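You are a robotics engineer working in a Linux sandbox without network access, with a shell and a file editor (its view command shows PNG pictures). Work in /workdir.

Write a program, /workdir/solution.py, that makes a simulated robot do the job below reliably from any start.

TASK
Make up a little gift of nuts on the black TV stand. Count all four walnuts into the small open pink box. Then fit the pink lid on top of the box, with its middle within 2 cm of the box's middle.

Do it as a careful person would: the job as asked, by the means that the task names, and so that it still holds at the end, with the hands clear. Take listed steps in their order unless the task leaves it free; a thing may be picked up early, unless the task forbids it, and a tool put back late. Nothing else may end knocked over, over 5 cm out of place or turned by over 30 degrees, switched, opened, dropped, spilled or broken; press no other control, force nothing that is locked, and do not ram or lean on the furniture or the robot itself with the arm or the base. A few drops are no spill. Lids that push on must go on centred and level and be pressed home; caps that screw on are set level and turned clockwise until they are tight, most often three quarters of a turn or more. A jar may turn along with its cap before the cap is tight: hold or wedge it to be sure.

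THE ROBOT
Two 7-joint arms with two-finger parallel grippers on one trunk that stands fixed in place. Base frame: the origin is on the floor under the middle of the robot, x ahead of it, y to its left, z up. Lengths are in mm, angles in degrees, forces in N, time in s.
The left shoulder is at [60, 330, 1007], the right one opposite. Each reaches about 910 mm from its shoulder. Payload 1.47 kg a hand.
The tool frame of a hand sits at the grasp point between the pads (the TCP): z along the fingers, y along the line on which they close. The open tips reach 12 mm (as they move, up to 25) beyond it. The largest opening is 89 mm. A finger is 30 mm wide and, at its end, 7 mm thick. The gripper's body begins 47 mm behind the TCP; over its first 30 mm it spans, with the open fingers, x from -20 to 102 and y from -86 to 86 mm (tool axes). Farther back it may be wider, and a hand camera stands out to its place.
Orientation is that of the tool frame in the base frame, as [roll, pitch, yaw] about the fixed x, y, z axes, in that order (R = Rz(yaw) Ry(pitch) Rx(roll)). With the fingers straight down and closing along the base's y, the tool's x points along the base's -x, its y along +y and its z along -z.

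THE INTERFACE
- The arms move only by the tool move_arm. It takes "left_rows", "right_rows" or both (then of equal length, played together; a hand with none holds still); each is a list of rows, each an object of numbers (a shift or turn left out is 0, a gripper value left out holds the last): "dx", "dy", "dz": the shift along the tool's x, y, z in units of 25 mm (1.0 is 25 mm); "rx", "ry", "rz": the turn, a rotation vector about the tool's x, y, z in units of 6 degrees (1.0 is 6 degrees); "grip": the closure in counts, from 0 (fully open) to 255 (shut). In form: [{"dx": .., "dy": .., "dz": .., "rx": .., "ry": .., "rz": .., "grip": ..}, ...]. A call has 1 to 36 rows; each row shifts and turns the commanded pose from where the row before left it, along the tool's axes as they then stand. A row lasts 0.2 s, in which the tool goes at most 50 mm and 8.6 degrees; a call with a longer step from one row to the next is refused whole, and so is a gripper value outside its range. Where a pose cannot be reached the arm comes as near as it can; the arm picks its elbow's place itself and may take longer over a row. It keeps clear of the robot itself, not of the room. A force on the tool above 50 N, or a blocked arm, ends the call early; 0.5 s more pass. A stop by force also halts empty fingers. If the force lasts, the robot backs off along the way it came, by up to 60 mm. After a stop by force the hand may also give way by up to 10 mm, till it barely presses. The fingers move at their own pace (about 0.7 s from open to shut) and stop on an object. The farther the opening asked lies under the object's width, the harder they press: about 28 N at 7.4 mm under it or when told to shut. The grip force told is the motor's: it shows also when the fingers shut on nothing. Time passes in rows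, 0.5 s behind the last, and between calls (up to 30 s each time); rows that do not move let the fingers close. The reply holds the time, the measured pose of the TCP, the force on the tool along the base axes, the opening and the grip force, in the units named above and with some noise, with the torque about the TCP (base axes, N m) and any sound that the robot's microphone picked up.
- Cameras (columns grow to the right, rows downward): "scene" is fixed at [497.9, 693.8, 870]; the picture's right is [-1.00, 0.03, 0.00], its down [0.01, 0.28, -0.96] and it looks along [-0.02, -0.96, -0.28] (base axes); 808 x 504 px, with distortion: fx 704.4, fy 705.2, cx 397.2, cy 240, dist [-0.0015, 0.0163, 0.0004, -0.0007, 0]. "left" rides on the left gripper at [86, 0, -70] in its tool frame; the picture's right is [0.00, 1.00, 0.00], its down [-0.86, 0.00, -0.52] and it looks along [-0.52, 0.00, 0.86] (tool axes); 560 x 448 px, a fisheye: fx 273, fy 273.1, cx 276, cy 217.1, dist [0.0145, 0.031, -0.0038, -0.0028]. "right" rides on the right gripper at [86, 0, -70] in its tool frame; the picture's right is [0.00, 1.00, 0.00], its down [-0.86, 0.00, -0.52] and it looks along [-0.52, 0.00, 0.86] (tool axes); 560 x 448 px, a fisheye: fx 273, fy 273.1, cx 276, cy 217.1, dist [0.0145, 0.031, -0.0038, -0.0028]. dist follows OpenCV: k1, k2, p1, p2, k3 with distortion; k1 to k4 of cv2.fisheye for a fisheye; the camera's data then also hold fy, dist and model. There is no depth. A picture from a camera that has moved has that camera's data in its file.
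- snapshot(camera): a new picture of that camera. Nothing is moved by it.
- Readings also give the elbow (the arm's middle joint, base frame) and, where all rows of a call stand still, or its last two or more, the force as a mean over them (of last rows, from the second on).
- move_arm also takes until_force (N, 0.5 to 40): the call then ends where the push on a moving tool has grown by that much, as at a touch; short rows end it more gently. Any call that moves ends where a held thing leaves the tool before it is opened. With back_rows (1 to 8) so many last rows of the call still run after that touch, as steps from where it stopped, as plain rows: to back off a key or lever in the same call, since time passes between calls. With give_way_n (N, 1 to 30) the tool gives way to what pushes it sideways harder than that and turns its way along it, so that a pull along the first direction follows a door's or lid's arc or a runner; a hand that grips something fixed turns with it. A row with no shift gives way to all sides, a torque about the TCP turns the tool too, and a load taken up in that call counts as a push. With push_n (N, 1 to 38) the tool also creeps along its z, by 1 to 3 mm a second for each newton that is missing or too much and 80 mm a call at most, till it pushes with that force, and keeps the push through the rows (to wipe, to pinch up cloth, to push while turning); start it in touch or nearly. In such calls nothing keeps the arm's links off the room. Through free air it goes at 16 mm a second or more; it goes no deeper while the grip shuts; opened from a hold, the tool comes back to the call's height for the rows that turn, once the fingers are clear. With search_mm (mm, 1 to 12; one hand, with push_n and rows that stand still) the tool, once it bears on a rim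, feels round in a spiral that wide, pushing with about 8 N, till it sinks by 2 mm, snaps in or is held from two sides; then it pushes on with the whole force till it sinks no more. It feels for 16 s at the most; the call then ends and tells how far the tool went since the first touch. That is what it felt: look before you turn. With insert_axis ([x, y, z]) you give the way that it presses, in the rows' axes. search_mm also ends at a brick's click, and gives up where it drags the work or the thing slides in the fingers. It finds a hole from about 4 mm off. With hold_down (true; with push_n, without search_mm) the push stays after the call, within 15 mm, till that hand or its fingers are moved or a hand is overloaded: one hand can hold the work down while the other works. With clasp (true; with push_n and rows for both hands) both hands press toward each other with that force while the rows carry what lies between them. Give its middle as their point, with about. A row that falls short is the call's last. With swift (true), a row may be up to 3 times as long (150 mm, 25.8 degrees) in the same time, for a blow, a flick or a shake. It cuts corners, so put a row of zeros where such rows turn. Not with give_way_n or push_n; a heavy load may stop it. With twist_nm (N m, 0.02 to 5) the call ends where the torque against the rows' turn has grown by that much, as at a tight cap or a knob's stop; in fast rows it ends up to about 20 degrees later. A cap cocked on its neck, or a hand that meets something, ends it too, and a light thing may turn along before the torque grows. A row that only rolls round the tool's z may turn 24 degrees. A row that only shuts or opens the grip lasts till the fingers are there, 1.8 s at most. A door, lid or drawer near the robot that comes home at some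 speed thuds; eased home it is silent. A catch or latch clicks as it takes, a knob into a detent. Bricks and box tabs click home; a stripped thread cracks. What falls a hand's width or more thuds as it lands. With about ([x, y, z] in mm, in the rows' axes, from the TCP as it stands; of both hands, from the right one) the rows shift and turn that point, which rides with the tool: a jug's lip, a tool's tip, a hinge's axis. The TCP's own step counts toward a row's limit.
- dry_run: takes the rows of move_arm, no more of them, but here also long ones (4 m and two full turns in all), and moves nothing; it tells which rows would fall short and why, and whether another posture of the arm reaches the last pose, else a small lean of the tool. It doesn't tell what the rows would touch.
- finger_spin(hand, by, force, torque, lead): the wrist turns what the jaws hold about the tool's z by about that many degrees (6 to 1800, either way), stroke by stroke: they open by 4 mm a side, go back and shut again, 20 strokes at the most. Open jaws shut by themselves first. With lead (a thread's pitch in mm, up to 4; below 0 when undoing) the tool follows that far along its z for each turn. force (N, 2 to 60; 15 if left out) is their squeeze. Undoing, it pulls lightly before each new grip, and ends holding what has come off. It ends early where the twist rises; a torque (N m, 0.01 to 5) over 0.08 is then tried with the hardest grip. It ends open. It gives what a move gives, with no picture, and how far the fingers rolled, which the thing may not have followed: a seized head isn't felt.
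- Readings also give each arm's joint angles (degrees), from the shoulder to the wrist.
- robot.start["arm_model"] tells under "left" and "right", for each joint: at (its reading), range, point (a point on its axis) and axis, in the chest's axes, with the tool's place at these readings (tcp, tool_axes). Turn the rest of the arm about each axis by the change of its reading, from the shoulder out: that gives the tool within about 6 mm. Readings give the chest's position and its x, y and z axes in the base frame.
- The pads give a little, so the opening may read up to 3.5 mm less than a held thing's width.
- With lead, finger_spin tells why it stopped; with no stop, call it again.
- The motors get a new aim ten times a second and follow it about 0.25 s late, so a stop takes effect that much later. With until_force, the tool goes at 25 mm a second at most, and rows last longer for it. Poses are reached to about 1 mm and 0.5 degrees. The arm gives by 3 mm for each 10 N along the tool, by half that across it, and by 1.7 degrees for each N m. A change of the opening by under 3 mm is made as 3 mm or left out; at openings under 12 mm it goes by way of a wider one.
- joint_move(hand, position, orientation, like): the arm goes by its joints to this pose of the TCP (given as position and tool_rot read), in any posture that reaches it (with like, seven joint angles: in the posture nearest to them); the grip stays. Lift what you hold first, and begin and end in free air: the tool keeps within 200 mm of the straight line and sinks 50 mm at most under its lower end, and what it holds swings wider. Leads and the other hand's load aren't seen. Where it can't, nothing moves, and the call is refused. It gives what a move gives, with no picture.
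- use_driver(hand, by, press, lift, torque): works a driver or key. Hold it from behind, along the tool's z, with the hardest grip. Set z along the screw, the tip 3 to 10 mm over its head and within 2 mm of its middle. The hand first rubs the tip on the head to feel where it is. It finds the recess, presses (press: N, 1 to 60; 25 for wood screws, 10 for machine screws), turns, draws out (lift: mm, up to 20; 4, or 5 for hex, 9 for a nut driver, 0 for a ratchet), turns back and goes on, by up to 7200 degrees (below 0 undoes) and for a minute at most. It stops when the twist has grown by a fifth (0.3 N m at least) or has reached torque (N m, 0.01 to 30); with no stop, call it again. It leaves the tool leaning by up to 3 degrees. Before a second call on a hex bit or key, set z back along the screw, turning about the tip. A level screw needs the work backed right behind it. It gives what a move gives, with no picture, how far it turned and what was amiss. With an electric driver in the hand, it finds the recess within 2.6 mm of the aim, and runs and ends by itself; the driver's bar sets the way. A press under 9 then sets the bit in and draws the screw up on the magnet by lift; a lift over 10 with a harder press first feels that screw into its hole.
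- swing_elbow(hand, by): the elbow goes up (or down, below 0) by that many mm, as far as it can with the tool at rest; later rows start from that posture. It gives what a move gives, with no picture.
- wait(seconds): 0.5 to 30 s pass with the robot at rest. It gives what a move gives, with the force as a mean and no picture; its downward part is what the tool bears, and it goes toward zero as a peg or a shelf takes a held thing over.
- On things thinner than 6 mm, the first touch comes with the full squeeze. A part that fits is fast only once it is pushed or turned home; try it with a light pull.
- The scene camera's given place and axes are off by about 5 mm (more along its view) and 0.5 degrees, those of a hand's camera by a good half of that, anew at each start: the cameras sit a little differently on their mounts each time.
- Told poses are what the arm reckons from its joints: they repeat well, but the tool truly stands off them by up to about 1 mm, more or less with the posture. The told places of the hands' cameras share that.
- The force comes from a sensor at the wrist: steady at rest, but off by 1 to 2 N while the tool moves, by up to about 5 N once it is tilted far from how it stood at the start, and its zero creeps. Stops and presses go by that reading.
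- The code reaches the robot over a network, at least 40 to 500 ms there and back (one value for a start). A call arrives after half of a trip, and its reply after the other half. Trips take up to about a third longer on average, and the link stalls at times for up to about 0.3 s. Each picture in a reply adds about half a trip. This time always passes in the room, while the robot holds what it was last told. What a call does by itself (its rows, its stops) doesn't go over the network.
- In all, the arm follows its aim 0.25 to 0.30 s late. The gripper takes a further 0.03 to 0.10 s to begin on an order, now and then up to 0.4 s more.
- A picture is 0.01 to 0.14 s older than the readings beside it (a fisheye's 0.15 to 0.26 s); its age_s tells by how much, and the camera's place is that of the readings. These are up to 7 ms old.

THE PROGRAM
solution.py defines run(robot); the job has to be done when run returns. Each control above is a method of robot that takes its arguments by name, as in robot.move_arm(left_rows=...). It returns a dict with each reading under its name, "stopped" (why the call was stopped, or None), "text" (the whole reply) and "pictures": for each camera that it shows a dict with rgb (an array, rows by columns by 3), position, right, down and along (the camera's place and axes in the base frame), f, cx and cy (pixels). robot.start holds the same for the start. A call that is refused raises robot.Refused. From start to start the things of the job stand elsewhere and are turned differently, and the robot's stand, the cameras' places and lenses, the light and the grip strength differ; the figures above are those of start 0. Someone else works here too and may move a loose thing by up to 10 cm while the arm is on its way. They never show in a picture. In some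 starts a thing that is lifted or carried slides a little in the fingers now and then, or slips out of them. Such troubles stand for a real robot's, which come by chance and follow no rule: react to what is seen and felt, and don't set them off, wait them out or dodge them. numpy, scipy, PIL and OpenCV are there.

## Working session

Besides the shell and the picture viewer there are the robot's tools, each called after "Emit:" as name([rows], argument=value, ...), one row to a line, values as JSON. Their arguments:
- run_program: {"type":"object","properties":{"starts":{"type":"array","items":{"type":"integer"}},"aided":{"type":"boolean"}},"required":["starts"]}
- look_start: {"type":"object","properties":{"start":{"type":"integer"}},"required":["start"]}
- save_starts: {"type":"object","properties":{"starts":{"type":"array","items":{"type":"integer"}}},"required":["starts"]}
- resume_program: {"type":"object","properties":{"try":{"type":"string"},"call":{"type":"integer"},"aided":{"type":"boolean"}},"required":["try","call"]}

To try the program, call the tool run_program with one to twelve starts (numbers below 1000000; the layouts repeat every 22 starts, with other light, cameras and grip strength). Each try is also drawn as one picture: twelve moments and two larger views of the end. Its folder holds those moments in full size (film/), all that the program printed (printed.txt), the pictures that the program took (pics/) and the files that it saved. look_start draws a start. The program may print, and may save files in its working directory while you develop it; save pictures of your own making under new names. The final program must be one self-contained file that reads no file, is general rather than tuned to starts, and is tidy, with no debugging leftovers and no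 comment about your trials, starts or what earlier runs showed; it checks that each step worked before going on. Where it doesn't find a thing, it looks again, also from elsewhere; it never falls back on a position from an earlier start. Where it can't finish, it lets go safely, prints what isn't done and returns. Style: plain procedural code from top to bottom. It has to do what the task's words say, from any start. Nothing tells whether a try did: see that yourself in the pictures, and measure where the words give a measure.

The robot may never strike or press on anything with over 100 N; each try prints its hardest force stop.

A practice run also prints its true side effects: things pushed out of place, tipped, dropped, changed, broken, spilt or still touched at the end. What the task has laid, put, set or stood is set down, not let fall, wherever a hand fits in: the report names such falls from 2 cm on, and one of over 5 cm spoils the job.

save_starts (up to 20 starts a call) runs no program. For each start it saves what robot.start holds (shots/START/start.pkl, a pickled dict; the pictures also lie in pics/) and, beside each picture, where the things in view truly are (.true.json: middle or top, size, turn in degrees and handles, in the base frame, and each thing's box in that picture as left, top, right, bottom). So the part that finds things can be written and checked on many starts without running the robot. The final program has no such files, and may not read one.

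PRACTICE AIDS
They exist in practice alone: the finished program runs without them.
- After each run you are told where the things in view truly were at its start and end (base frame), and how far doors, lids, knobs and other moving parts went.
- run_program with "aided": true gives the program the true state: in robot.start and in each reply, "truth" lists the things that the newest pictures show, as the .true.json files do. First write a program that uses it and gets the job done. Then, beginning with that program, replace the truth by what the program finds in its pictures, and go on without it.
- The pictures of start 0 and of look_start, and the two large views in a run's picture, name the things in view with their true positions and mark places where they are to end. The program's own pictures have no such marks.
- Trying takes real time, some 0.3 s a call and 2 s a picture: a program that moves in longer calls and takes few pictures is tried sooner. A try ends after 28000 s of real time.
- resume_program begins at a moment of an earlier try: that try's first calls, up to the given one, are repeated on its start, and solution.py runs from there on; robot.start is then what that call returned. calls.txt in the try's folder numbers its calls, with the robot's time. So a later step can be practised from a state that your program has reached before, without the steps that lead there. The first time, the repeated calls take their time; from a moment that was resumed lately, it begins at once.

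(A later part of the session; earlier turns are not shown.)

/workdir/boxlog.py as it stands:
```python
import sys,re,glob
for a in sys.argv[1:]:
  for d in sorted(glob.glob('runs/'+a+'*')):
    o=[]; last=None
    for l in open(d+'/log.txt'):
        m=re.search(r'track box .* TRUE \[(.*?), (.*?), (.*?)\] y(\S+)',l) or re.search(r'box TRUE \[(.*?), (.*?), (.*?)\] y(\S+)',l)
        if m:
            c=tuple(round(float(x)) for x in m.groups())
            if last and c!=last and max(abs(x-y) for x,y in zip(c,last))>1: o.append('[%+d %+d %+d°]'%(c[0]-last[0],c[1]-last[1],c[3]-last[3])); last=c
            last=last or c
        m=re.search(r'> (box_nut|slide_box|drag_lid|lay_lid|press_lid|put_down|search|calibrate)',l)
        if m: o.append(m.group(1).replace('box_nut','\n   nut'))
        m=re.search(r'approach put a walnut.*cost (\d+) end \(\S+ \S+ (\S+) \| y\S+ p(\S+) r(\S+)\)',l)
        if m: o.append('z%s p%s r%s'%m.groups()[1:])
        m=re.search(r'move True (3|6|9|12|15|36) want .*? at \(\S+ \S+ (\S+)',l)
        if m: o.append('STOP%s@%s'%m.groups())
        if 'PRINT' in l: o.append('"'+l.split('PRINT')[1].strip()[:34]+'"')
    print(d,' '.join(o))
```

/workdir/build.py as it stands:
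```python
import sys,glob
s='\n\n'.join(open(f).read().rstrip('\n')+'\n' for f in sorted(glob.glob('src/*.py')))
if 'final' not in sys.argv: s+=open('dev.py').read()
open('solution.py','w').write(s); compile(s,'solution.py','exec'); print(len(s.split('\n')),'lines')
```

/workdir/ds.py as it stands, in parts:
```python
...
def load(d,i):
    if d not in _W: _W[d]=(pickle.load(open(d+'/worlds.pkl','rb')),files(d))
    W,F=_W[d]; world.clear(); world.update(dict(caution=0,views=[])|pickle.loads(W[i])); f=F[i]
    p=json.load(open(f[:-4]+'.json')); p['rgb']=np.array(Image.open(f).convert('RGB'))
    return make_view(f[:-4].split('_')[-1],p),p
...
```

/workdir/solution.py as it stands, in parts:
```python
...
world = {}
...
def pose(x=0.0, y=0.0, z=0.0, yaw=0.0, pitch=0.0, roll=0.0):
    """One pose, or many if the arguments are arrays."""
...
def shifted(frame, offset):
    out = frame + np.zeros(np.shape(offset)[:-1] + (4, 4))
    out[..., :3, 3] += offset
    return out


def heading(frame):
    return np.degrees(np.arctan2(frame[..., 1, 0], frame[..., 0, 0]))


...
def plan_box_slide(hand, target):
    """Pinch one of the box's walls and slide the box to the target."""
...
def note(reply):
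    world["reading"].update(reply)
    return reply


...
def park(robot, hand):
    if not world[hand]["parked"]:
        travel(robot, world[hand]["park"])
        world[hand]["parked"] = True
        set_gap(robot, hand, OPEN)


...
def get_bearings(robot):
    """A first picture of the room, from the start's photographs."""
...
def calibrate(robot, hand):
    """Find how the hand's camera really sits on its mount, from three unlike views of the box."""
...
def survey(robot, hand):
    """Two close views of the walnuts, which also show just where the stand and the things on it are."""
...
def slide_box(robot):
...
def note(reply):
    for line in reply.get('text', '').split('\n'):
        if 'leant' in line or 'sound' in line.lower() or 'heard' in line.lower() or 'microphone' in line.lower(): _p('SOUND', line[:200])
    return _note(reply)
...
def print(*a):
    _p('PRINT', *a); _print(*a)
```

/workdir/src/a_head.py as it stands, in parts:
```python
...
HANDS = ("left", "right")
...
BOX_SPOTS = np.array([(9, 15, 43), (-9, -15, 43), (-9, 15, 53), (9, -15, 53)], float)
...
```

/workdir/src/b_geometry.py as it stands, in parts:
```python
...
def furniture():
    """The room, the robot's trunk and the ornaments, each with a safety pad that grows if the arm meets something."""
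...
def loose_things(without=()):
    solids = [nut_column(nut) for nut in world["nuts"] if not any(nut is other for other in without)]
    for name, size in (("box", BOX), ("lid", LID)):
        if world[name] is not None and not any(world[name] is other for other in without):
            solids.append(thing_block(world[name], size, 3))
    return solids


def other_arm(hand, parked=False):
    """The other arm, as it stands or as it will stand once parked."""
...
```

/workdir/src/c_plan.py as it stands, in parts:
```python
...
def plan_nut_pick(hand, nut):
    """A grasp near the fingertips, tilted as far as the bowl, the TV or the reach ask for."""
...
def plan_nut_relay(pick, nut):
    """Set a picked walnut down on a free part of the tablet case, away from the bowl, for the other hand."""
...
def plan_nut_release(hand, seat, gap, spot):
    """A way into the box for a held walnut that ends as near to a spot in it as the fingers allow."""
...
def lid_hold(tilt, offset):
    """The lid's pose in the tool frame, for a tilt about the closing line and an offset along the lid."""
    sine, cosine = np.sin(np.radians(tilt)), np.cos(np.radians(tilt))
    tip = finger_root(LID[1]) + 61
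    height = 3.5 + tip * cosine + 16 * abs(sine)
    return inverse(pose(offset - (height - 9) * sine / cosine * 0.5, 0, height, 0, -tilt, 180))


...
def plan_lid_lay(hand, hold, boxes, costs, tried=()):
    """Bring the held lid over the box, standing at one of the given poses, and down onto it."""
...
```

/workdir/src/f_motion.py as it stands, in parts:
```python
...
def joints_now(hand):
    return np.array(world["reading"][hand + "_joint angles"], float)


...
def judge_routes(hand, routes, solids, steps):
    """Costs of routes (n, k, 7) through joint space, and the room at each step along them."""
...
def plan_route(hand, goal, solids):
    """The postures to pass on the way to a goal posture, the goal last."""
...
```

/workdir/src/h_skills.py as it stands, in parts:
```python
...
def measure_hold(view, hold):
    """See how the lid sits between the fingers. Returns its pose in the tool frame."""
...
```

```bash
cd /workdir && grep -c "leant" runs/017_*/log.txt | tr '\n' ' '; echo; grep -h SOUND runs/017*/log.txt | cut -c1-100; n=$(grep -n "> put_lid_on" runs/017_start139/log.txt | head -1 | cut -d: -f1); sed -n "$n,\$p" runs/017_start139/log.txt | grep -v "track_nuts\|plan_route" | head -75 | cut -c1-190
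```

```text
runs/017_start104/log.txt:0 runs/017_start110/log.txt:0 runs/017_start134/log.txt:0 runs/017_start135/log.txt:0 runs/017_start139/log.txt:0 runs/017_start140/log.txt:0 runs/017_start144/log.txt:0 runs/017_start147/log.txt:0 runs/017_start148/log.txt:0 runs/017_start150/log.txt:0 
 251.7 > put_lid_on 
 251.7   > drag_lid 
 251.7     > approach draw the lid nearer left cost 31 end (587.3 62.7 545.0 | y10.4 p-35.0 r180.0)
 264.0       = set_gap 89 -> 88.9 
 273.3     = look #28 (737.4 162.3 545.1 | y10.4 p-34.9 r-179.9) 
 273.3     = track lid True (721.1 174.8 460.0 | y55.7 p0.0 r-0.0) TRUE [721.0, 174.0, 468.0] y56.0 t0 
 273.3   ! drag_lid Trouble('the lid is not where it was')
 273.3 ! put_lid_on Trouble('the lid is not where it was')
 273.3 PRINT Setback: the lid is not where it was.
 273.3 > put_lid_on 
 273.3   > drag_lid 
 273.3     > approach draw the lid nearer left cost 19 end (645.3 174.6 545.0 | y10.7 p-35.0 r180.0)
 278.0     = look #29 (720.4 174.6 545.7 | y10.4 p-34.9 r-179.9) 
 278.0     = track lid True (721.2 174.6 460.0 | y55.7 p0.0 r0.0) TRUE [721.0, 174.0, 468.0] y56.0 t0 
 280.1     = set_gap 36 -> 36.7 
 282.1     = move False 4 want [720.4 174.4 513. ] at (720.4 174.7 513.1 | y10.7 p-34.9 r-179.9) F [1.2, 0.7, -1.9] gap 36.7  
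 285.3     = move True 3 want [720.4 174.4 497. ] at (721.0 174.6 504.4 | y10.8 p-35.3 r179.9) F [1.0, 0.7, -1.2] gap 36.7 stopped in row 12 (left hand): the force on the tool changed by as 
 289.6     = move False  want [645.4 174.4 501.9] at (647.3 174.3 504.3 | y10.7 p-35.2 r-180.0) F [2.1, 1.2, 2.1] gap 36.7  
 291.1     = move False  want [647.3 174.3 546.3] at (645.4 175.3 543.2 | y10.7 p-34.8 r-179.9) F [1.1, 0.6, -2.0] gap 36.7  
 292.3     = look #30 (645.7 175.3 543.1 | y10.7 p-34.8 r-179.9) 
 292.3     = track box False (489.1 190.5 460.0 | y45.7 p-0.0 r-0.0) TRUE [489.0, 191.0, 498.0] y46.0 t0 
 292.3     = track lid True (646.8 175.2 460.0 | y55.1 p0.0 r0.0) TRUE [647.0, 174.0, 468.0] y55.0 t0 
 292.3 > put_lid_on 
 292.3   > take_lid 
 292.3     > approach take the lid left cost 4 end (645.3 173.0 483.5 | y55.1 p-20.0 r-180.0)
 298.1     = look #31 (638.6 163.2 551.2 | y55.2 p-20.0 r180.0) 
 298.1     = track lid True (646.5 174.8 460.0 | y55.6 p0.0 r0.0) TRUE [647.0, 174.0, 468.0] y55.0 t0 
 299.8     = set_gap 89 -> 88.4 
 303.3     = move False 5 want [645.  172.6 483.5] at (645.1 172.6 483.3 | y55.2 p-20.0 r180.0) F [0.6, 0.2, -1.0] gap 88.4  
 304.9     = set_gap 0 -> 80.1 
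 306.9     = move False  want [638.2 162.7 551.4] at (638.1 162.8 550.8 | y55.6 p-20.0 r179.9) F [0.4, 0.0, -1.2] gap 80.1  
 306.9   > lay_lid left
 308.0     = look #32 (638.2 162.7 550.5 | y55.6 p-20.0 r179.9) 
 308.0       = fit_block 1 views share 0.93 worst 0.75 doubt 0.22 
 308.0     = measure_hold (-5.5 0.3 22.8 | y-0.1 p-20.4 r-179.9) lid (640.0 164.7 527.2 | y55.6 p0.4 r-0.0)  TRUE [640.0, 164.0, 535.0] y55.0 t0 
 308.0     > approach lay the lid on the box left cost 9 end (486.9 194.4 547.3 | y45.6 p-20.4 r179.9)
 315.1     = look #33 (448.5 149.2 579.9 | y45.7 p-20.3 r-179.9) 
 315.1     = track box True (489.0 191.7 460.0 | y45.6 p-0.0 r-0.0) TRUE [489.0, 191.0, 498.0] y46.0 t0 
 316.7     = look #34 (448.5 149.2 579.8 | y45.7 p-20.4 r-179.9) 
 316.7       = fit_block 1 views share 0.96 worst 1.00 doubt 0.25 
 316.7     = measure_hold (-7.3 -0.2 25.7 | y0.1 p-20.3 r-179.7) lid (449.8 150.9 553.1 | y45.6 p-0.1 r0.4)  TRUE [450.0, 151.0, 561.0] y46.0 t0 
 320.8     = move False 4 want [487.6 181.7 575.9] at (487.1 182.4 576.1 | y44.3 p-24.2 r-176.4) F [0.3, 0.7, -1.0] gap 80.1  
 323.8     = move True 3 want [487.6 181.7 564.4] at (488.6 181.8 564.8 | y44.4 p-24.6 r-175.9) F [0.2, 0.5, -0.4] gap 80.1 stopped in row 10 (left hand): the force on the tool changed by as
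 326.5     = move False 5 want [487.4 193.  564.4] at (486.2 192.2 565.2 | y44.3 p-24.1 r-175.9) F [1.4, -0.8, 1.8] gap 80.1  
 328.6     = move False 5 want [487.5 195.9 559.2] at (487.3 197.7 559.8 | y46.0 p-20.3 r-179.9) F [-0.6, 0.7, 3.1] gap 80.1  
 328.6     > push_down 12 14.1
 329.9       = move False  want [487.3 197.7 554.8] at (487.8 196.5 556.7 | y46.0 p-20.3 r180.0) F [-1.4, -0.6, 7.8] gap 80.1  
 331.1       = move False  want [487.3 197.7 553.1] at (488.0 196.7 556.6 | y45.9 p-20.1 r180.0) F [-3.0, -1.9, 14.4] gap 80.1  
 332.2       = move False  want [489.2 194.5 562.1] at (488.2 196.7 556.7 | y45.9 p-20.1 r-179.9) F [-1.0, 0.8, 4.4] gap 80.1  
 332.2     = push_down True 
 333.7     = set_gap 89 -> 88.9 
 335.2     = move False  want [487.8 196.7 584.6] at (487.7 195.8 582.9 | y45.9 p-20.1 r180.0) F [0.8, 0.3, -1.1] gap 88.9  
 335.2 > close_box 
 335.2     > examine_lid left
 335.2       > approach have a look left cost 5 end (461.5 174.9 606.4 | y40.0 p-30.0 r180.0)
 337.6       = look #35 (461.8 175.2 606.4 | y40.3 p-29.9 r179.9) 
 337.6       > approach have a look left cost 19 end (483.1 200.6 614.3 | y160.0 p0.0 r180.0)
 345.1       = look #36 (482.9 200.2 614.2 | y160.0 p0.0 r179.9) 
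 345.1       = fit_block 2 views share 0.88 worst 0.08 doubt 0.18 
 345.1   = examine_lid True (490.7 199.5 530.0 | y46.1 p-8.6 r0.4)  TRUE [490.0, 198.0, 538.0] y46.0 t9 box TRUE [491.0, 200.0, 498.0] y47.0 t0 
 345.1   > put_lid_on 
 345.1     > take_lid 
 345.1       > approach take the lid left cost 6 end (488.9 197.4 548.7 | y46.1 p-8.6 r-179.6)
 352.4       = look #37 (485.2 193.7 618.1 | y46.1 p-8.4 r-179.5) 
 352.4       = track lid False (490.7 199.5 530.0 | y46.1 p-8.6 r0.4) TRUE [490.0, 198.0, 538.0] y46.0 t9 
 352.4       > approach have a look left cost 5 end (458.6 187.8 726.4 | y20.0 p-30.0 r180.0)
 355.6       = look #38 (458.3 187.5 726.0 | y20.0 p-29.8 r-179.9) 
 355.6       = track lid False (490.7 199.5 530.0 | y46.1 p-8.6 r0.4) TRUE [490.0, 198.0, 538.0] y46.0 t9 
 355.6     ! take_lid Trouble('the lid is not where it was')
 355.6   ! put_lid_on Trouble('the lid is not where it was')
 355.6 ! close_box Trouble('the lid is not where it was')
 355.6 PRINT Setback: the lid is not where it was.
 355.6 > search 
 355.6   > approach have a look left cost 7 end (584.1 24.0 640.8 | y-20.0 p-45.0 r180.0)
 360.2   = look #39 (583.7 24.0 641.0 | y-19.8 p-45.0 r179.9) 
```

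```bash
cd /workdir && python boxlog.py 017_start147 017_start148 017_start134 017_start104 | cut -c1-900; n=$(grep -n "> box_nut" runs/017_start147/log.txt | tail -1 | cut -d: -f1); sed -n "$n,\$p" runs/017_start147/log.txt | grep -v "track \|plan_route\|fit_block" | sed -n 10,52p | cut -c1-200
```

```text
runs/017_start147 calibrate 
   nut z533.5 p-27.0 r-170.0 [+2 +1 +0°] 
   nut z536.4 p-27.0 r-170.0 
   nut z534.1 p-34.0 r-170.0 [+2 +0 +1°] calibrate slide_box [-10 -5 -4°] slide_box [+2 +0 +1°] slide_box slide_box slide_box slide_box slide_box slide_box slide_box slide_box slide_box slide_box slide_box slide_box [-2 -1 -1°] slide_box [+3 +2 +1°] slide_box slide_box slide_box [-2 -1 +0°] slide_box slide_box slide_box slide_box slide_box slide_box [+2 +1 +0°] slide_box slide_box slide_box slide_box slide_box [-2 -1 +0°] slide_box [+2 +0 +0°] slide_box slide_box slide_box slide_box slide_box slide_box slide_box slide_box slide_box [-2 +0 +0°] slide_box slide_box slide_box slide_box [+2 +1 +0°] slide_box slide_box slide_box slide_box slide_box slide_box [-2 -1 +0°] slide_box slide_box slide_box [+2 +0 +0°] slide_box slide_box "Not done: 3 of 4 walnuts are in th"
runs/017_start148 calibrate [+68 -44 +0°] 
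   nut z534.2 p-42.0 r-180.0 
   nut z535.4 p-34.0 r170.0 [+1 -2 +1°] slide_box [-37 +0 +21°] 
   nut z529.5 p20.0 r-170.0 calibrate 
   nut z525.1 p-27.0 r180.0 "Setback: the lid is not where it w" lay_lid "Setback: there is no free way for " put_down STOP3@485.4 lay_lid "Setback: there is no free way for " put_down STOP3@486.8 lay_lid "Setback: there is no free way for " put_down STOP3@485.7 lay_lid [-2 -7 +0°] press_lid STOP3@569.1 [+3 -3 +0°] "Done: the walnuts are in the box a"
runs/017_start134 calibrate 
   nut z535.4 p-34.0 r-170.0 [+1 +3 +0°] 
   nut z530.2 p-42.0 r-180.0 
   nut z534.1 p-34.0 r-170.0 [+0 +2 -1°] calibrate put_down STOP3@502.7 
   nut z530.2 p-42.0 r-180.0 slide_box [-25 +4 -22°] lay_lid [+6 +1 +0°] press_lid STOP3@568.5 [+2 +0 +1°] "Done: the walnuts are in the box a"
runs/017_start104 calibrate 
   nut z528.2 p-20.0 r-170.0 
   nut z523.4 p-20.0 r-180.0 
   nut z529.5 p20.0 r-170.0 calibrate 
   nut z531.3 p-20.0 r-170.0 slide_box [-26 -3 -13°] drag_lid STOP3@503.2 lay_lid [+3 -4 +0°] press_lid STOP3@574.5 [+4 +3 +0°] "Done: the walnuts are in the box a"
 225.0   = track_nuts [ 678.1 -154.3  487.5]d[-0.9  0.7  0.5] inbox 2 
 225.0 > shift_next_nut 
 225.0     > calibrate right
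 225.0       > approach have a look right cost 15 end (582.4 167.2 617.1 | y40.0 p-15.0 r180.0)
 246.4         = set_gap 89 -> 88.8 
 258.1       = look #21 (582.6 166.9 617.1 | y39.9 p-14.9 r180.0) 
 258.1       > approach have a look right cost 48 end (584.0 151.4 636.4 | y180.0 p15.0 r180.0)
 266.5       = look #22 (583.7 151.7 636.2 | y-179.9 p14.9 r-179.9) 
 266.5       > approach have a look right cost 60 end (626.9 55.4 598.9 | y80.0 p-45.0 r180.0)
 274.4       = look #23 (627.1 55.4 598.9 | y79.9 p-45.0 r-179.9) 
 274.4   = calibrate mount [-0.48, 0.61, 1.06, -0.01, 0.05, -0.3] box (659.3 230.9 460.0 | y22.9 p-0.0 r0.0)  TRUE [659.0, 231.0, 498.0] y23.0 t0 [1.7s]
 274.4 > shift_next_nut 
 274.4   > slide_box 
 274.4     > approach turn the box left cost 21 end (633.8 257.0 583.9 | y19.8 p-25.0 r-180.0)
 293.3       = set_gap 89 -> 88.8 
 307.0     = look #24 (641.3 260.8 584.1 | y22.8 p-24.7 r179.9) 
 309.1     = set_gap 26 -> 26.6 
 312.4     = move False 4 want [640.7 260.9 538.9] at (641.6 260.6 538.5 | y22.7 p-25.1 r-179.9) F [0.2, 0.8, 0.5] gap 26.6  
 313.8     = set_gap 0 -> 3.0 
 315.8     = move False 12 want [633.2 257.1 538.9] at (632.2 257.0 539.4 | y19.5 p-25.0 r-179.9) F [0.5, 0.7, 0.3] gap 3.0  
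 317.1     = set_gap 22 -> 21.8 
 318.8     = move False  want [632.4 257.2 584.5] at (632.4 257.4 584.1 | y19.5 p-24.9 r180.0) F [-0.5, -0.1, 0.0] gap 21.8  
 320.2     = look #25 (632.5 257.5 583.9 | y19.6 p-24.7 r179.8) 
 320.2     = track_nuts [ 678.1 -154.3  487.5]d[-0.9  0.7  0.5] inbox 2 
 320.2 > shift_next_nut 
 320.2   > slide_box 
 320.2     > approach turn the box left cost 10 end (633.8 257.0 583.9 | y19.8 p-25.0 r180.0)
 329.2     = look #26 (631.6 257.2 584.3 | y19.5 p-25.1 r180.0) 
 331.1     = set_gap 26 -> 26.6 
 334.5     = move False 4 want [631.6 257.2 538.9] at (631.8 257.2 539.4 | y19.5 p-25.1 r180.0) F [-0.1, 0.7, 0.6] gap 26.6  
 336.0     = set_gap 0 -> 3.0 
 337.3     = move False 12 want [633.7 256.9 538.9] at (633.4 256.9 539.3 | y20.1 p-24.8 r179.8) F [-0.2, 0.5, 2.3] gap 3.0  
 338.6     = set_gap 22 -> 21.8 
 340.4     = move False  want [633.6 256.9 583.1] at (633.2 257.5 583.1 | y20.1 p-24.9 r179.9) F [-0.1, 0.6, 0.1] gap 21.8  
 341.8     = look #27 (633.5 257.3 583.1 | y20.1 p-24.9 r179.9) 
 341.8     = track_nuts [ 678.1 -154.3  487.5]d[-0.9  0.7  0.5] inbox 2 
 341.8 > shift_next_nut 
 341.8   > slide_box 
 341.8     > approach turn the box left cost 9 end (633.8 257.0 583.9 | y19.8 p-25.0 r180.0)
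 350.2     = look #28 (633.3 257.3 583.9 | y20.1 p-24.9 r179.9) 
 352.2     = set_gap 26 -> 26.6 
 355.6     = move False 4 want [633.2 256.8 538.9] at (633.0 256.7 538.7 | y20.1 p-24.9 r179.9) F [-0.2, 0.6, 0.4] gap 26.6  
 357.1     = set_gap 0 -> 3.0 
```

```bash
cd /workdir && n=$(grep -n "> put_lid_on" runs/017_start148/log.txt | head -1 | cut -d: -f1); sed -n "$n,\$p" runs/017_start148/log.txt | grep -v "track_nuts\|plan_route\|fit_block" | head -62 | cut -c1-170; echo; grep -B6 -A3 "found no way" runs/017_start140/log.txt | head -14 | cut -c1-200
```

```text
 279.7 > put_lid_on 
 279.7   > take_lid 
 279.7     > approach take the lid left cost 18 end (585.1 154.7 485.6 | y52.7 p-53.0 r180.0)
 288.0       = set_gap 89 -> 88.8 
 295.3     = look #32 (568.5 132.1 541.7 | y52.8 p-53.1 r179.7) 
 295.3     = track lid True (602.3 156.9 460.0 | y52.7 p-0.0 r-0.0) TRUE [602.0, 157.0, 468.0] y-127.0 t0 
 295.3   ! take_lid Trouble('the lid is not where it was')
 295.3 ! put_lid_on Trouble('the lid is not where it was')
 295.3 PRINT Setback: the lid is not where it was.
 295.3 > put_lid_on 
 295.3   > take_lid 
 295.3     > approach take the lid left cost 9 end (595.7 148.2 485.6 | y52.7 p-53.0 r180.0)
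 297.8     = look #33 (578.8 126.0 541.9 | y52.8 p-53.1 r179.7) 
 297.8     = track lid True (602.7 156.6 460.0 | y52.9 p-0.0 r-0.0) TRUE [602.0, 157.0, 468.0] y-127.0 t0 
 298.9     = set_gap 89 -> 88.8 
 302.0     = move False 5 want [596.  147.8 485.6] at (596.0 147.9 485.6 | y52.8 p-52.9 r-179.7) F [-1.7, 0.3, -2.0] gap 88.8  
 303.6     = set_gap 0 -> 80.0 
 305.5     = move False  want [579.1 125.6 541.6] at (579.2 126.1 540.9 | y52.7 p-52.9 r-179.6) F [-1.2, 0.4, -1.7] gap 80.0  
 305.5   > lay_lid left
 306.6     = look #34 (579.4 125.7 541.0 | y52.8 p-52.9 r-179.7) 
 306.6     = measure_hold (-13.0 0.6 23.8 | y0.6 p-52.4 r179.2) lid (586.5 134.3 516.3 | y52.7 p-0.5 r-0.1)  TRUE [586.0, 135.0, 524.0] y-127.0 t0 
 306.6     > approach lay the lid on the box left cost 41 end (712.2 8.9 548.8 | y-71.2 p-52.4 r-179.5)
 306.6     ! approach Trouble('there is no free way for the left arm')
 306.6   ! lay_lid Trouble('there is no free way for the left arm')
 306.6 ! put_lid_on Trouble('there is no free way for the left arm')
 306.6 PRINT Setback: there is no free way for the left arm.
 306.6 > put_down 
 306.6   > approach put a thing down left cost 9 end (596.0 147.8 485.6 | y52.9 p-53.0 r180.0)
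 310.9   = move False 5 want [587.6 136.7 513.6] at (587.5 137.0 514.2 | y52.8 p-53.2 r179.7) F [-2.0, -0.1, -2.2] gap 80.0  
 315.1   = move True 3 want [596.  147.8 482.6] at (595.8 147.7 485.4 | y53.2 p-53.1 r179.8) F [-1.4, 0.2, -1.5] gap 80.0 stopped in row 18 (left hand): the force on the 
 316.2   = set_gap 94 -> 88.8 
 318.2   = move False  want [579.1 125.6 541.6] at (578.8 125.1 542.3 | y52.7 p-52.8 r-179.9) F [-0.9, 0.1, -1.7] gap 88.8  
 319.2 = look #35 (578.8 125.2 542.1 | y52.7 p-52.9 r-179.8) 
 319.2 = track box False (717.9 3.5 460.0 | y108.8 p0.0 r-0.0) TRUE [718.0, 4.0, 498.0] y-71.0 t0 
 319.2 = track lid True (602.8 156.1 460.0 | y52.8 p-0.0 r0.0) TRUE [603.0, 157.0, 468.0] y-127.0 t0 
 319.2 > put_lid_on 
 319.2   > take_lid 
 319.2     > approach take the lid left cost 9 end (596.2 147.4 485.6 | y52.8 p-53.0 r-180.0)
 321.9     = look #36 (579.2 125.4 541.4 | y52.7 p-52.9 r-179.9) 
 321.9     = track lid True (602.5 156.1 460.0 | y52.9 p-0.0 r0.0) TRUE [603.0, 157.0, 468.0] y-127.0 t0 
 323.0     = set_gap 89 -> 88.8 
 326.1     = move False 5 want [595.8 147.3 485.6] at (596.5 147.6 486.6 | y53.3 p-53.2 r179.5) F [-1.0, -0.1, -2.2] gap 88.8  
 327.7     = set_gap 0 -> 80.0 
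 329.6     = move False  want [578.9 125.  541.6] at (578.8 124.8 540.6 | y52.6 p-52.9 r-179.8) F [-0.8, -0.2, -2.4] gap 80.0  
 329.6   > lay_lid left
 330.7     = look #37 (579.1 124.9 540.6 | y52.6 p-52.9 r-179.8) 
 330.7     = measure_hold (-14.2 0.1 24.5 | y0.4 p-53.0 r179.7) lid (585.8 133.6 514.5 | y52.5 p0.1 r0.2)  TRUE [586.0, 134.0, 522.0] y-127.0 t0 
 330.7     > approach lay the lid on the box left cost 40 end (711.9 8.9 550.1 | y-70.9 p-53.0 r179.9)
 330.7     ! approach Trouble('there is no free way for the left arm')
 330.7   ! lay_lid Trouble('there is no free way for the left arm')
 330.7 ! put_lid_on Trouble('there is no free way for the left arm')
 330.7 PRINT Setback: there is no free way for the left arm.
 330.7 > put_down 
 330.7   > approach put a thing down left cost 9 end (595.8 147.3 485.6 | y52.9 p-53.0 r-180.0)
 335.1   = move False 5 want [587.4 136.2 513.6] at (587.4 136.2 513.7 | y52.6 p-52.9 r-179.8) F [-1.4, 0.2, -2.3] gap 80.0  
 339.1   = move True 3 want [595.8 147.3 482.6] at (595.6 146.9 486.8 | y53.2 p-53.1 r179.8) F [-1.4, 0.2, -1.6] gap 80.0 stopped in row 17 (left hand): the force on the 
 340.2   = set_gap 94 -> 88.8 
 342.0   = move False  want [578.9 125.  541.6] at (578.8 124.7 541.9 | y53.2 p-53.1 r179.8) F [-1.4, 0.3, -2.3] gap 88.8  
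 343.1 = look #38 (579.0 124.6 541.9 | y53.2 p-53.1 r179.8) 
 343.1 = track box False (717.9 3.5 460.0 | y108.8 p0.0 r-0.0) TRUE [718.0, 4.0, 498.0] y-71.0 t0 
 343.1 = track lid True (602.3 155.2 460.0 | y53.0 p-0.0 r0.0) TRUE [602.0, 156.0, 468.0] y-127.0 t0 
 343.1 > put_lid_on 

   0.0   = track_nuts [ 468.5 -167.9  487. ]d[-1.5  2.1  0. ] [ 518.5 -181.8  487. ]d[-1.5  2.2  0. ] [ 427.9 -238.6  487. ]d[-2.1  1.4  0. ] [ 468.4 -287.3  487. ]d[-1.6  2.7 -0. ] inbox 0 
   0.0 = get_bearings stand (421.2 -171.4 0.0 | y-24.2 p0.0 r0.0) bowl [ 485. -419.    0.] ball [ 362.1 -381.3  491. ] box (727.9 -3.4 460.0 | y22.2 p0.0 r0.0) lid (618.1 82.4 460.0 | y100.2 p0.0 r0.0
   0.0 > shift_next_nut 
   0.0     > calibrate left
   0.0       > approach have a look left cost 8 end (709.9 27.7 606.3 | y-60.0 p-30.0 r-180.0)
   0.0         = plan_route right legs 4 room 1 
   6.2       ! approach Trouble('the right arm cannot go there: it found no way there; nothing moved')
   6.2     ! calibrate Trouble('the right arm cannot go there: it found no way there; nothing moved')
   6.2 ! shift_next_nut Trouble('the right arm cannot go there: it found no way there; nothing moved')
   6.2 PRINT Setback: the right arm cannot go there: it found no way there; nothing moved.
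   6.2 > shift_next_nut 
   6.2     > calibrate left
   6.2       > approach have a look left cost 8 end (709.9 27.7 606.3 | y-60.0 p-30.0 r-180.0)
```

```bash
cd /workdir && python boxlog.py 00 01 2>/dev/null | tr '\n' ' ' | sed 's/runs\//\n/g' | grep -E "\[[+-]([4-9][0-9]|1[0-9][0-9]) |\[[+-][0-9]+ [+-]([4-9][0-9]|1[0-9][0-9]) " | cut -c1-260; grep "track box\|calibrate\|> " runs/017_start148/log.txt | head -22 | cut -c1-170; grep "track box\|box TRUE" runs/017_start148/log.txt | grep -o "TRUE \[[0-9., -]*498.0\] y[-0-9.]*" | uniq
```

```text
   0.0 > shift_next_nut 
   0.0     > calibrate left
   0.0       > approach have a look left cost 9 end (655.8 64.4 606.3 | y-20.0 p-30.0 r180.0)
  13.7         = set_gap 89 -> 88.8 
  21.4       = track box True (686.5 50.8 460.0 | y86.6 p0.0 r0.0) TRUE [686.0, 51.0, 498.0] y-93.0 t0 
  21.4       > approach have a look left cost 33 end (605.5 34.0 610.1 | y60.0 p-15.0 r180.0)
  27.0       = track box False (686.5 50.8 460.0 | y86.6 p0.0 r0.0) TRUE [754.0, 7.0, 498.0] y-93.0 t0 
  27.0       > approach have a look left cost 36 end (646.4 36.2 603.6 | y-160.0 p15.0 r-180.0)
  36.8       = track box True (754.4 5.4 460.0 | y86.9 p0.0 r0.0) TRUE [754.0, 7.0, 498.0] y-93.0 t0 
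  36.8       > approach have a look left cost 19 end (641.2 -19.2 607.4 | y-20.0 p-15.0 r180.0)
  45.1       = track box True (752.6 6.4 460.0 | y87.2 p0.0 r-0.0) TRUE [754.0, 7.0, 498.0] y-93.0 t0 
  45.1       > approach have a look left cost 60 end (697.5 52.1 596.6 | y20.0 p-30.0 r180.0)
  51.2       = track box True (753.3 6.2 460.0 | y87.1 p0.0 r-0.0) TRUE [754.0, 7.0, 498.0] y-93.0 t0 
  51.2   = calibrate mount [0.04, -0.19, 1.34, -0.02, -0.13, -0.08] box (754.6 6.3 460.0 | y87.2 p-0.0 r-0.0)  TRUE [754.0, 7.0, 498.0] y-93.0 t0 [4.3s]
  51.2 > shift_next_nut 
  51.2     > survey left
  51.2       > approach have a look left cost 3 end (602.5 -114.8 673.3 | y0.0 p-30.0 r180.0)
  58.6       = track box True (754.6 6.3 460.0 | y87.2 p-0.0 r-0.0) TRUE [754.0, 7.0, 498.0] y-93.0 t0 
  58.6       > approach have a look left cost 18 end (571.2 -114.3 665.6 | y180.0 p0.0 r180.0)
  67.7       = track box False (754.6 6.3 460.0 | y87.2 p-0.0 r-0.0) TRUE [754.0, 7.0, 498.0] y-93.0 t0 
  67.7 > shift_next_nut 
  67.7   > pick_nut [594.3 -70.7 486.9] seat [ 0.  -0.  16.4] left cost 5 end (590.1 -69.9 502.7 | y170.0 p15.0 r180.0)
TRUE [686.0, 51.0, 498.0] y-93.0
TRUE [754.0, 7.0, 498.0] y-93.0
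TRUE [755.0, 5.0, 498.0] y-92.0
TRUE [718.0, 5.0, 498.0] y-71.0
TRUE [718.0, 4.0, 498.0] y-71.0
TRUE [716.0, -2.0, 498.0] y-71.0
TRUE [719.0, -5.0, 498.0] y-71.0
```

```bash
cd /workdir && cat > e8.py <<'E'

SLIDE = None
def run(robot):
    get_bearings(robot)
    calibrate(robot, "left"); survey(robot, "left")
    print("box", world["box"][:3, 3], heading(world["box"]))
    if SLIDE:
        target = shifted(world["box"] @ pose(yaw=SLIDE[2]), (SLIDE[0], SLIDE[1], 0))
        globals()["plan_better_box_place"] = lambda: dict(plan_box_slide("left", target), target=target)
        slide_box(robot)
    park(robot, "left")
E
python build.py final >/dev/null && sed 's/^SLIDE = None/SLIDE = (-37, 0, 22)/' e8.py >> solution.py
```

```text
(no output)
```

Emit:
run_program(starts=[148,104], aided=true)

```text
start 148: the program ran to its end; ended at 89 s after 61 calls; force stops 0; side effects: bead box was pushed out of place; picture: runs/018_start148/film.png
truly, at the start (base frame, mm): walnut middle [679.0, -155.0, 487.0], turned -135.0 degrees; bead box middle [686.0, 51.0, 498.0], turned -93.0 degrees; walnut middle [615.0, -148.0, 487.0], turned -135.0 degrees; walnut middle [651.0, -85.0, 487.0], turned -135.0 degrees; walnut middle [594.0, -71.0, 487.0], turned -135.0 degrees; bead box lid middle [602.0, 157.0, 468.0], turned -127.0 degrees; glass paperweight middle [674.0, -292.0, 491.0], turned -69.0 degrees; tablet case middle [633.0, -110.0, 466.0], turned -61.0 degrees; pedestal bowl middle [783.0, -235.0, 537.0], turned -69.0 degrees; old telephone handset middle [764.0, -381.0, 504.0], turned -57.0 degrees; slim telephone middle [764.0, -381.0, 475.0], turned -57.0 degrees
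truly, at the end (base frame, mm): walnut middle [679.0, -155.0, 487.0], turned -135.0 degrees; bead box middle [707.0, -18.0, 498.0], turned -70.0 degrees; walnut middle [615.0, -148.0, 487.0], turned -135.0 degrees; walnut middle [651.0, -85.0, 487.0], turned -135.0 degrees; walnut middle [594.0, -71.0, 487.0], turned -135.0 degrees; bead box lid middle [602.0, 157.0, 468.0], turned -127.0 degrees; small photo frame middle [215.0, 523.0, 1096.0], turned -45.0 degrees; keepsake plaque middle [90.0, 583.0, 1094.0], turned -49.0 degrees
truly, parts that move: disc tray slides from 0 (shut) to 135 (open) mm: 0 at the start, 0 to 0 on the way, 0 at the end
box [744.22054719 -19.2638835  460.00000341] -91.95570899565934

start 104: the program ran to its end; ended at 71 s after 51 calls; force stops 0; side effects: none; picture: runs/018_start104/film.png
truly, at the start (base frame, mm): walnut middle [679.0, -155.0, 487.0], turned -135.0 degrees; bead box middle [686.0, 51.0, 498.0], turned -93.0 degrees; walnut middle [615.0, -148.0, 487.0], turned -135.0 degrees; walnut middle [651.0, -85.0, 487.0], turned -135.0 degrees; walnut middle [594.0, -71.0, 487.0], turned -135.0 degrees; bead box lid middle [602.0, 157.0, 468.0], turned -127.0 degrees; pedestal bowl middle [783.0, -235.0, 537.0], turned -69.0 degrees; glass paperweight middle [674.0, -292.0, 491.0], turned -69.0 degrees; old telephone handset middle [764.0, -381.0, 504.0], turned -57.0 degrees; tablet case middle [633.0, -110.0, 466.0], turned -61.0 degrees; slim telephone middle [764.0, -381.0, 475.0], turned -57.0 degrees
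truly, at the end (base frame, mm): walnut middle [679.0, -155.0, 487.0], turned -135.0 degrees; bead box middle [649.0, 51.0, 498.0], turned -72.0 degrees; walnut middle [615.0, -148.0, 487.0], turned -135.0 degrees; walnut middle [651.0, -85.0, 487.0], turned -135.0 degrees; walnut middle [594.0, -71.0, 487.0], turned -135.0 degrees; bead box lid middle [602.0, 157.0, 468.0], turned -127.0 degrees; small photo frame middle [215.0, 523.0, 1096.0], turned -45.0 degrees
truly, parts that move: disc tray slides from 0 (shut) to 135 (open) mm: 0 at the start, 0 to 0 on the way, 0 at the end
box [684.92329035  50.43923134 459.99999976] 86.34910371041283
```

```bash
cd /workdir && python build.py final >/dev/null && cat e8.py >> solution.py
```

```text
(no output)
```

Emit:
run_program(starts=[148], aided=true)

```text
start 148: the program ran to its end; ended at 62 s after 39 calls; force stops 0; side effects: none; picture: runs/019_start148/film.png
truly, at the start (base frame, mm): walnut middle [679.0, -155.0, 487.0], turned -135.0 degrees; bead box middle [686.0, 51.0, 498.0], turned -93.0 degrees; walnut middle [615.0, -148.0, 487.0], turned -135.0 degrees; walnut middle [651.0, -85.0, 487.0], turned -135.0 degrees; walnut middle [594.0, -71.0, 487.0], turned -135.0 degrees; bead box lid middle [602.0, 157.0, 468.0], turned -127.0 degrees; glass paperweight middle [674.0, -292.0, 491.0], turned -69.0 degrees; tablet case middle [633.0, -110.0, 466.0], turned -61.0 degrees; pedestal bowl middle [783.0, -235.0, 537.0], turned -69.0 degrees; old telephone handset middle [764.0, -381.0, 504.0], turned -57.0 degrees; slim telephone middle [764.0, -381.0, 475.0], turned -57.0 degrees
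truly, at the end (base frame, mm): walnut middle [679.0, -155.0, 487.0], turned -135.0 degrees; bead box middle [686.0, 51.0, 498.0], turned -93.0 degrees; walnut middle [615.0, -148.0, 487.0], turned -135.0 degrees; walnut middle [651.0, -85.0, 487.0], turned -135.0 degrees; walnut middle [594.0, -71.0, 487.0], turned -135.0 degrees; bead box lid middle [602.0, 157.0, 468.0], turned -127.0 degrees; small photo frame middle [215.0, 523.0, 1096.0], turned -45.0 degrees; keepsake plaque middle [90.0, 583.0, 1094.0], turned -49.0 degrees
box [685.62713804  51.41140161 459.99999957] 86.58072349971678
```

```bash
cd /workdir && printf 'def run(robot):\n    robot.wait(seconds=0.5)\n' > solution.py; grep -n "> slide_box\|> box_nut\|> pick_nut" runs/017_start148/log.txt | cut -c1-40 | head -6; awk '$2>60 && $2<68 || $2>140 && $2<150' runs/017_start148/calls.txt | head -20 | tr '\n' ';'
```

```text
50:  67.7   > pick_nut [594.3 -70.7 486.
63:  84.0   > box_nut left
79: 104.4   > pick_nut [651.4 -84.9 486.
92: 122.4   > box_nut left
108: 140.3   > slide_box 
124: 162.1   > pick_nut [ 615.9 -149.7  
40 61.3 s joint_move;41 63.0 s joint_move;42 64.8 s joint_move;43 66.6 s joint_move;44 67.7 s wait;45 67.8 s snapshot;95 140.3 s wait;96 140.4 s snapshot;97 143.8 s joint_move;98 144.8 s joint_move;99 145.8 s joint_move;100 146.8 s joint_move;101 147.9 s wait;102 148.0 s snapshot;103 149.2 s move_arm;
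```

Emit:
resume_program(try="017_start148", call=40)

```text
start 148: the program ran to its end; ended at 62 s after 1 calls; force stops 0; side effects: none; picture: runs/020_start148/film.png
truly, at the start (base frame, mm): walnut middle [679.0, -155.0, 487.0], turned -135.0 degrees; bead box middle [686.0, 51.0, 498.0], turned -93.0 degrees; walnut middle [615.0, -148.0, 487.0], turned -135.0 degrees; walnut middle [651.0, -85.0, 487.0], turned -135.0 degrees; walnut middle [594.0, -71.0, 487.0], turned -135.0 degrees; bead box lid middle [602.0, 157.0, 468.0], turned -127.0 degrees; glass paperweight middle [674.0, -292.0, 491.0], turned -69.0 degrees; tablet case middle [633.0, -110.0, 466.0], turned -61.0 degrees; pedestal bowl middle [783.0, -235.0, 537.0], turned -69.0 degrees; old telephone handset middle [764.0, -381.0, 504.0], turned -57.0 degrees; slim telephone middle [764.0, -381.0, 475.0], turned -57.0 degrees
truly, at the end (base frame, mm): walnut middle [679.0, -155.0, 487.0], turned -135.0 degrees; bead box middle [754.0, 7.0, 498.0], turned -93.0 degrees; walnut middle [615.0, -148.0, 487.0], turned -135.0 degrees; walnut middle [651.0, -85.0, 487.0], turned -135.0 degrees; walnut middle [594.0, -71.0, 487.0], turned -135.0 degrees; bead box lid middle [602.0, 157.0, 468.0], turned -127.0 degrees; tablet case middle [633.0, -110.0, 466.0], turned -61.0 degrees; pedestal bowl middle [783.0, -235.0, 537.0], turned -69.0 degrees; glass paperweight middle [674.0, -292.0, 491.0], turned -69.0 degrees; book middle [691.0, -163.0, 335.0], turned 23.0 degrees; old telephone handset middle [764.0, -381.0, 504.0], turned -57.0 degrees; book middle [691.0, -163.0, 317.0], turned 18.0 degrees; slim telephone middle [764.0, -381.0, 475.0], turned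 -57.0 degrees; book middle [691.0, -163.0, 297.0], turned 13.0 degrees
```

Emit:
resume_program(try="017_start148", call=96)

```text
start 148: the program ran to its end; ended at 142 s after 1 calls; force stops 0; side effects: none; picture: runs/021_start148/film.png
truly, at the start (base frame, mm): walnut middle [679.0, -155.0, 487.0], turned -135.0 degrees; bead box middle [686.0, 51.0, 498.0], turned -93.0 degrees; walnut middle [615.0, -148.0, 487.0], turned -135.0 degrees; walnut middle [651.0, -85.0, 487.0], turned -135.0 degrees; walnut middle [594.0, -71.0, 487.0], turned -135.0 degrees; bead box lid middle [602.0, 157.0, 468.0], turned -127.0 degrees; glass paperweight middle [674.0, -292.0, 491.0], turned -69.0 degrees; tablet case middle [633.0, -110.0, 466.0], turned -61.0 degrees; pedestal bowl middle [783.0, -235.0, 537.0], turned -69.0 degrees; old telephone handset middle [764.0, -381.0, 504.0], turned -57.0 degrees; slim telephone middle [764.0, -381.0, 475.0], turned -57.0 degrees
truly, at the end (base frame, mm): walnut middle [679.0, -155.0, 487.0], turned -135.0 degrees; bead box middle [755.0, 5.0, 498.0], turned -92.0 degrees; walnut middle [615.0, -148.0, 487.0], turned -135.0 degrees; walnut middle [765.0, -16.0, 480.0], turned 19.0 degrees; walnut middle [741.0, 7.0, 479.0], turned 88.0 degrees; bead box lid middle [602.0, 157.0, 468.0], turned -127.0 degrees; tablet case middle [633.0, -110.0, 466.0], turned -61.0 degrees; pedestal bowl middle [783.0, -235.0, 537.0], turned -69.0 degrees; book middle [691.0, -163.0, 335.0], turned 23.0 degrees; book middle [691.0, -163.0, 317.0], turned 18.0 degrees; glass paperweight middle [674.0, -292.0, 491.0], turned -69.0 degrees; book middle [691.0, -163.0, 297.0], turned 13.0 degrees; old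 telephone handset middle [764.0, -381.0, 504.0], turned -57.0 degrees; slim telephone middle [764.0, -381.0, 475.0], turned -57.0 degrees
truly, parts that move: disc tray slides from 0 (shut) to 135 (open) mm: 0 at the start, 0 to 0 on the way, 0 at the end
```

```bash
cd /workdir && cat > resume.py <<'E'
"""resume.py RUN look_index body-file : solution.py that goes on from that look with the world restored"""
import sys,pickle,base64,zlib,subprocess,glob
d=glob.glob('runs/'+sys.argv[1])[0]; i=int(sys.argv[2])
W=pickle.loads(pickle.load(open(d+'/worlds.pkl','rb'))[i]); W.pop('reading')
calls=[l.split()[0] for l in open(d+'/calls.txt') if 'snapshot' in l]
subprocess.run([sys.executable,'build.py'],stdout=subprocess.DEVNULL)
body=open(sys.argv[3]).read() if len(sys.argv)>3 else 'def body(robot):\n    _run(robot)\n'
open('solution.py','a').write('''
_run = run
def get_bearings(robot): pass
def run(robot):
    import base64, zlib
    world.update(dict(caution=0, views=[]) | _pickle.loads(zlib.decompress(base64.b64decode(%r))), reading=dict(robot.start))
    note(robot.wait(seconds=0.5))
    body(robot)
'''%base64.b64encode(zlib.compress(pickle.dumps(W))).decode()+body)
print('call',calls[i])
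E
cat > e9.py <<'E'
def body(robot):
    target = shifted(world["box"] @ pose(yaw=SLIDE[2]), (SLIDE[0], SLIDE[1], 0))
    globals()["plan_better_box_place"] = lambda: dict(plan_box_slide("left", target), target=target)
    slide_box(robot)
    park(robot, "left")
E
grep "look #" runs/017_start148/log.txt | sed -n 6,8p | cut -c1-60; (cat e9.py; echo "SLIDE=(-68,44,10)") > /tmp/b.py; python resume.py 017_start148 6 /tmp/b.py
```

```text
  58.6       = look #5 (602.7 -114.8 673.2 | y0.0 p-30.1 r-1
  67.7       = look #6 (571.2 -114.2 665.3 | y-180.0 p0.0 r-
  74.3     = look #7 (571.2 -66.1 590.1 | y170.0 p14.9 r-179
call 45
```

Emit:
resume_program(try="017_start148", call=45, aided=true)

```text
start 148: the program ran to its end; ended at 104 s after 21 calls; force stops 0; side effects: none; picture: runs/022_start148/film.png
truly, at the start (base frame, mm): walnut middle [679.0, -155.0, 487.0], turned -135.0 degrees; bead box middle [686.0, 51.0, 498.0], turned -93.0 degrees; walnut middle [615.0, -148.0, 487.0], turned -135.0 degrees; walnut middle [651.0, -85.0, 487.0], turned -135.0 degrees; walnut middle [594.0, -71.0, 487.0], turned -135.0 degrees; bead box lid middle [602.0, 157.0, 468.0], turned -127.0 degrees; glass paperweight middle [674.0, -292.0, 491.0], turned -69.0 degrees; tablet case middle [633.0, -110.0, 466.0], turned -61.0 degrees; pedestal bowl middle [783.0, -235.0, 537.0], turned -69.0 degrees; old telephone handset middle [764.0, -381.0, 504.0], turned -57.0 degrees; slim telephone middle [764.0, -381.0, 475.0], turned -57.0 degrees
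truly, at the end (base frame, mm): walnut middle [679.0, -155.0, 487.0], turned -135.0 degrees; bead box middle [687.0, 51.0, 498.0], turned -83.0 degrees; walnut middle [615.0, -148.0, 487.0], turned -135.0 degrees; walnut middle [651.0, -85.0, 487.0], turned -135.0 degrees; walnut middle [594.0, -71.0, 487.0], turned -135.0 degrees; bead box lid middle [602.0, 157.0, 468.0], turned -127.0 degrees; small photo frame middle [215.0, 523.0, 1096.0], turned -45.0 degrees; keepsake plaque middle [90.0, 583.0, 1094.0], turned -49.0 degrees
truly, parts that move: disc tray slides from 0 (shut) to 135 (open) mm: 0 at the start, 0 to 0 on the way, 0 at the end
```

```bash
cd /workdir && (cat e9.py; echo "SLIDE=(-14,-20,0)") > /tmp/b.py; python resume.py 017_start148 6 /tmp/b.py
```

```text
call 45
```

Emit:
resume_program(try="017_start148", call=45)

```text
start 148: the program ran to its end; ended at 98 s after 21 calls; force stops 0; side effects: none; picture: runs/023_start148/film.png
truly, at the start (base frame, mm): walnut middle [679.0, -155.0, 487.0], turned -135.0 degrees; bead box middle [686.0, 51.0, 498.0], turned -93.0 degrees; walnut middle [615.0, -148.0, 487.0], turned -135.0 degrees; walnut middle [651.0, -85.0, 487.0], turned -135.0 degrees; walnut middle [594.0, -71.0, 487.0], turned -135.0 degrees; bead box lid middle [602.0, 157.0, 468.0], turned -127.0 degrees; glass paperweight middle [674.0, -292.0, 491.0], turned -69.0 degrees; tablet case middle [633.0, -110.0, 466.0], turned -61.0 degrees; pedestal bowl middle [783.0, -235.0, 537.0], turned -69.0 degrees; old telephone handset middle [764.0, -381.0, 504.0], turned -57.0 degrees; slim telephone middle [764.0, -381.0, 475.0], turned -57.0 degrees
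truly, at the end (base frame, mm): walnut middle [679.0, -155.0, 487.0], turned -135.0 degrees; bead box middle [740.0, -14.0, 498.0], turned -93.0 degrees; walnut middle [615.0, -148.0, 487.0], turned -135.0 degrees; walnut middle [651.0, -85.0, 487.0], turned -135.0 degrees; walnut middle [594.0, -71.0, 487.0], turned -135.0 degrees; bead box lid middle [602.0, 157.0, 468.0], turned -127.0 degrees; small photo frame middle [215.0, 523.0, 1096.0], turned -45.0 degrees; keepsake plaque middle [90.0, 583.0, 1094.0], turned -49.0 degrees
truly, parts that move: disc tray slides from 0 (shut) to 135 (open) mm: 0 at the start, 0 to 0 on the way, 0 at the end
```

```bash
cd /workdir && cat > t29.py <<'E'
from ds import *
d='runs/017_start147'
load(d,23)
nut=world['nuts'][0]
for i in (23,25):
  load(d,i); nut=world['nuts'][0]
  for h in HANDS:
    p=plan_nut_pick(h,nut)
    if p is None: print(h,None); continue
    e=Rotation.from_matrix(p['poses'][-1][:3,:3]).as_euler('xyz',True)
    print(h,p['cost'],e,p['seat'],p['joints'],[ (r and round(r['cost'])) for r in [plan_nut_release(o,p['seat'],34,BOX_SPOTS[3]) for o in HANDS]],[ (r and round(r['cost'])) for r in [plan_nut_release(o,p['seat'],34,BOX_SPOTS[0]) for o in HANDS]],'relay',plan_nut_relay(p,nut) is not None)
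  print([ (r and round(r['cost'])) for r in [plan_nut_release(o,np.array([0,0,16.4]),34,BOX_SPOTS[3]) for o in HANDS]])
E
python t29.py
```

```text
left None
right 52.29026402884446 [180.  44. 140.] [ 5.6 -0.  16.4] [ 46.   71.3 -20.2  86.3 -59.4  28.4 -45. ] [None, None] [None, None] relay True
[80, None]
left None
right 56.08054518126688 [180.  44. 140.] [ 5.6 -0.  16.4] [ 30.9  69.   -0.6  84.7 -79.9  41.2 -39.1] [None, None] [None, None] relay True
[63, None]
```

```bash
cd /workdir && cat > t30.py <<'E'
from ds import *
import time
d='runs/017_start148'
v,p=load(d,34); hand='left'
hold=measure_hold(v,lid_hold(53,0))
plan=plan_lid_lay(hand,hold,world['box'][None],np.zeros(1),[])
print(joints_now(hand),plan['joints'],plan['poses'][0][:3,3])
solids=furniture()+loose_things()+other_arm(hand)
line=np.linspace(joints_now(hand),plan['joints'],5)
print(judge_routes(hand,line[None],solids,6)[1].round())
ok=0
for k in range(8):
    t=time.process_time()
    try: r=plan_route(hand,plan['joints'],solids); ok+=1; print(judge_routes(hand,np.vstack([joints_now(hand),r])[None],solids,6)[1].round().astype(int)[0],'%.1f'%(time.process_time()-t))
    except Trouble: print('fail %.1f'%(time.process_time()-t))
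E
python t30.py
```

```text
[ 34.   76.    5.   80.9 -77.4  60.  152.6] [  41.7   88.9  -45.6   72.5  130.1   68.9 -127. ] [697.   66.  580.8]
[[ 60.  60.  60.  56.  47.  41.  35.  31.  28.  27.  20.  10.   4.   2.   4.   9.  19.  34.  37.  44.  41.  24.  -3. -18.  14.]]
fail 1.2
fail 1.1
fail 1.2
fail 1.2
fail 1.2
fail 1.2
fail 1.2
fail 1.2
```

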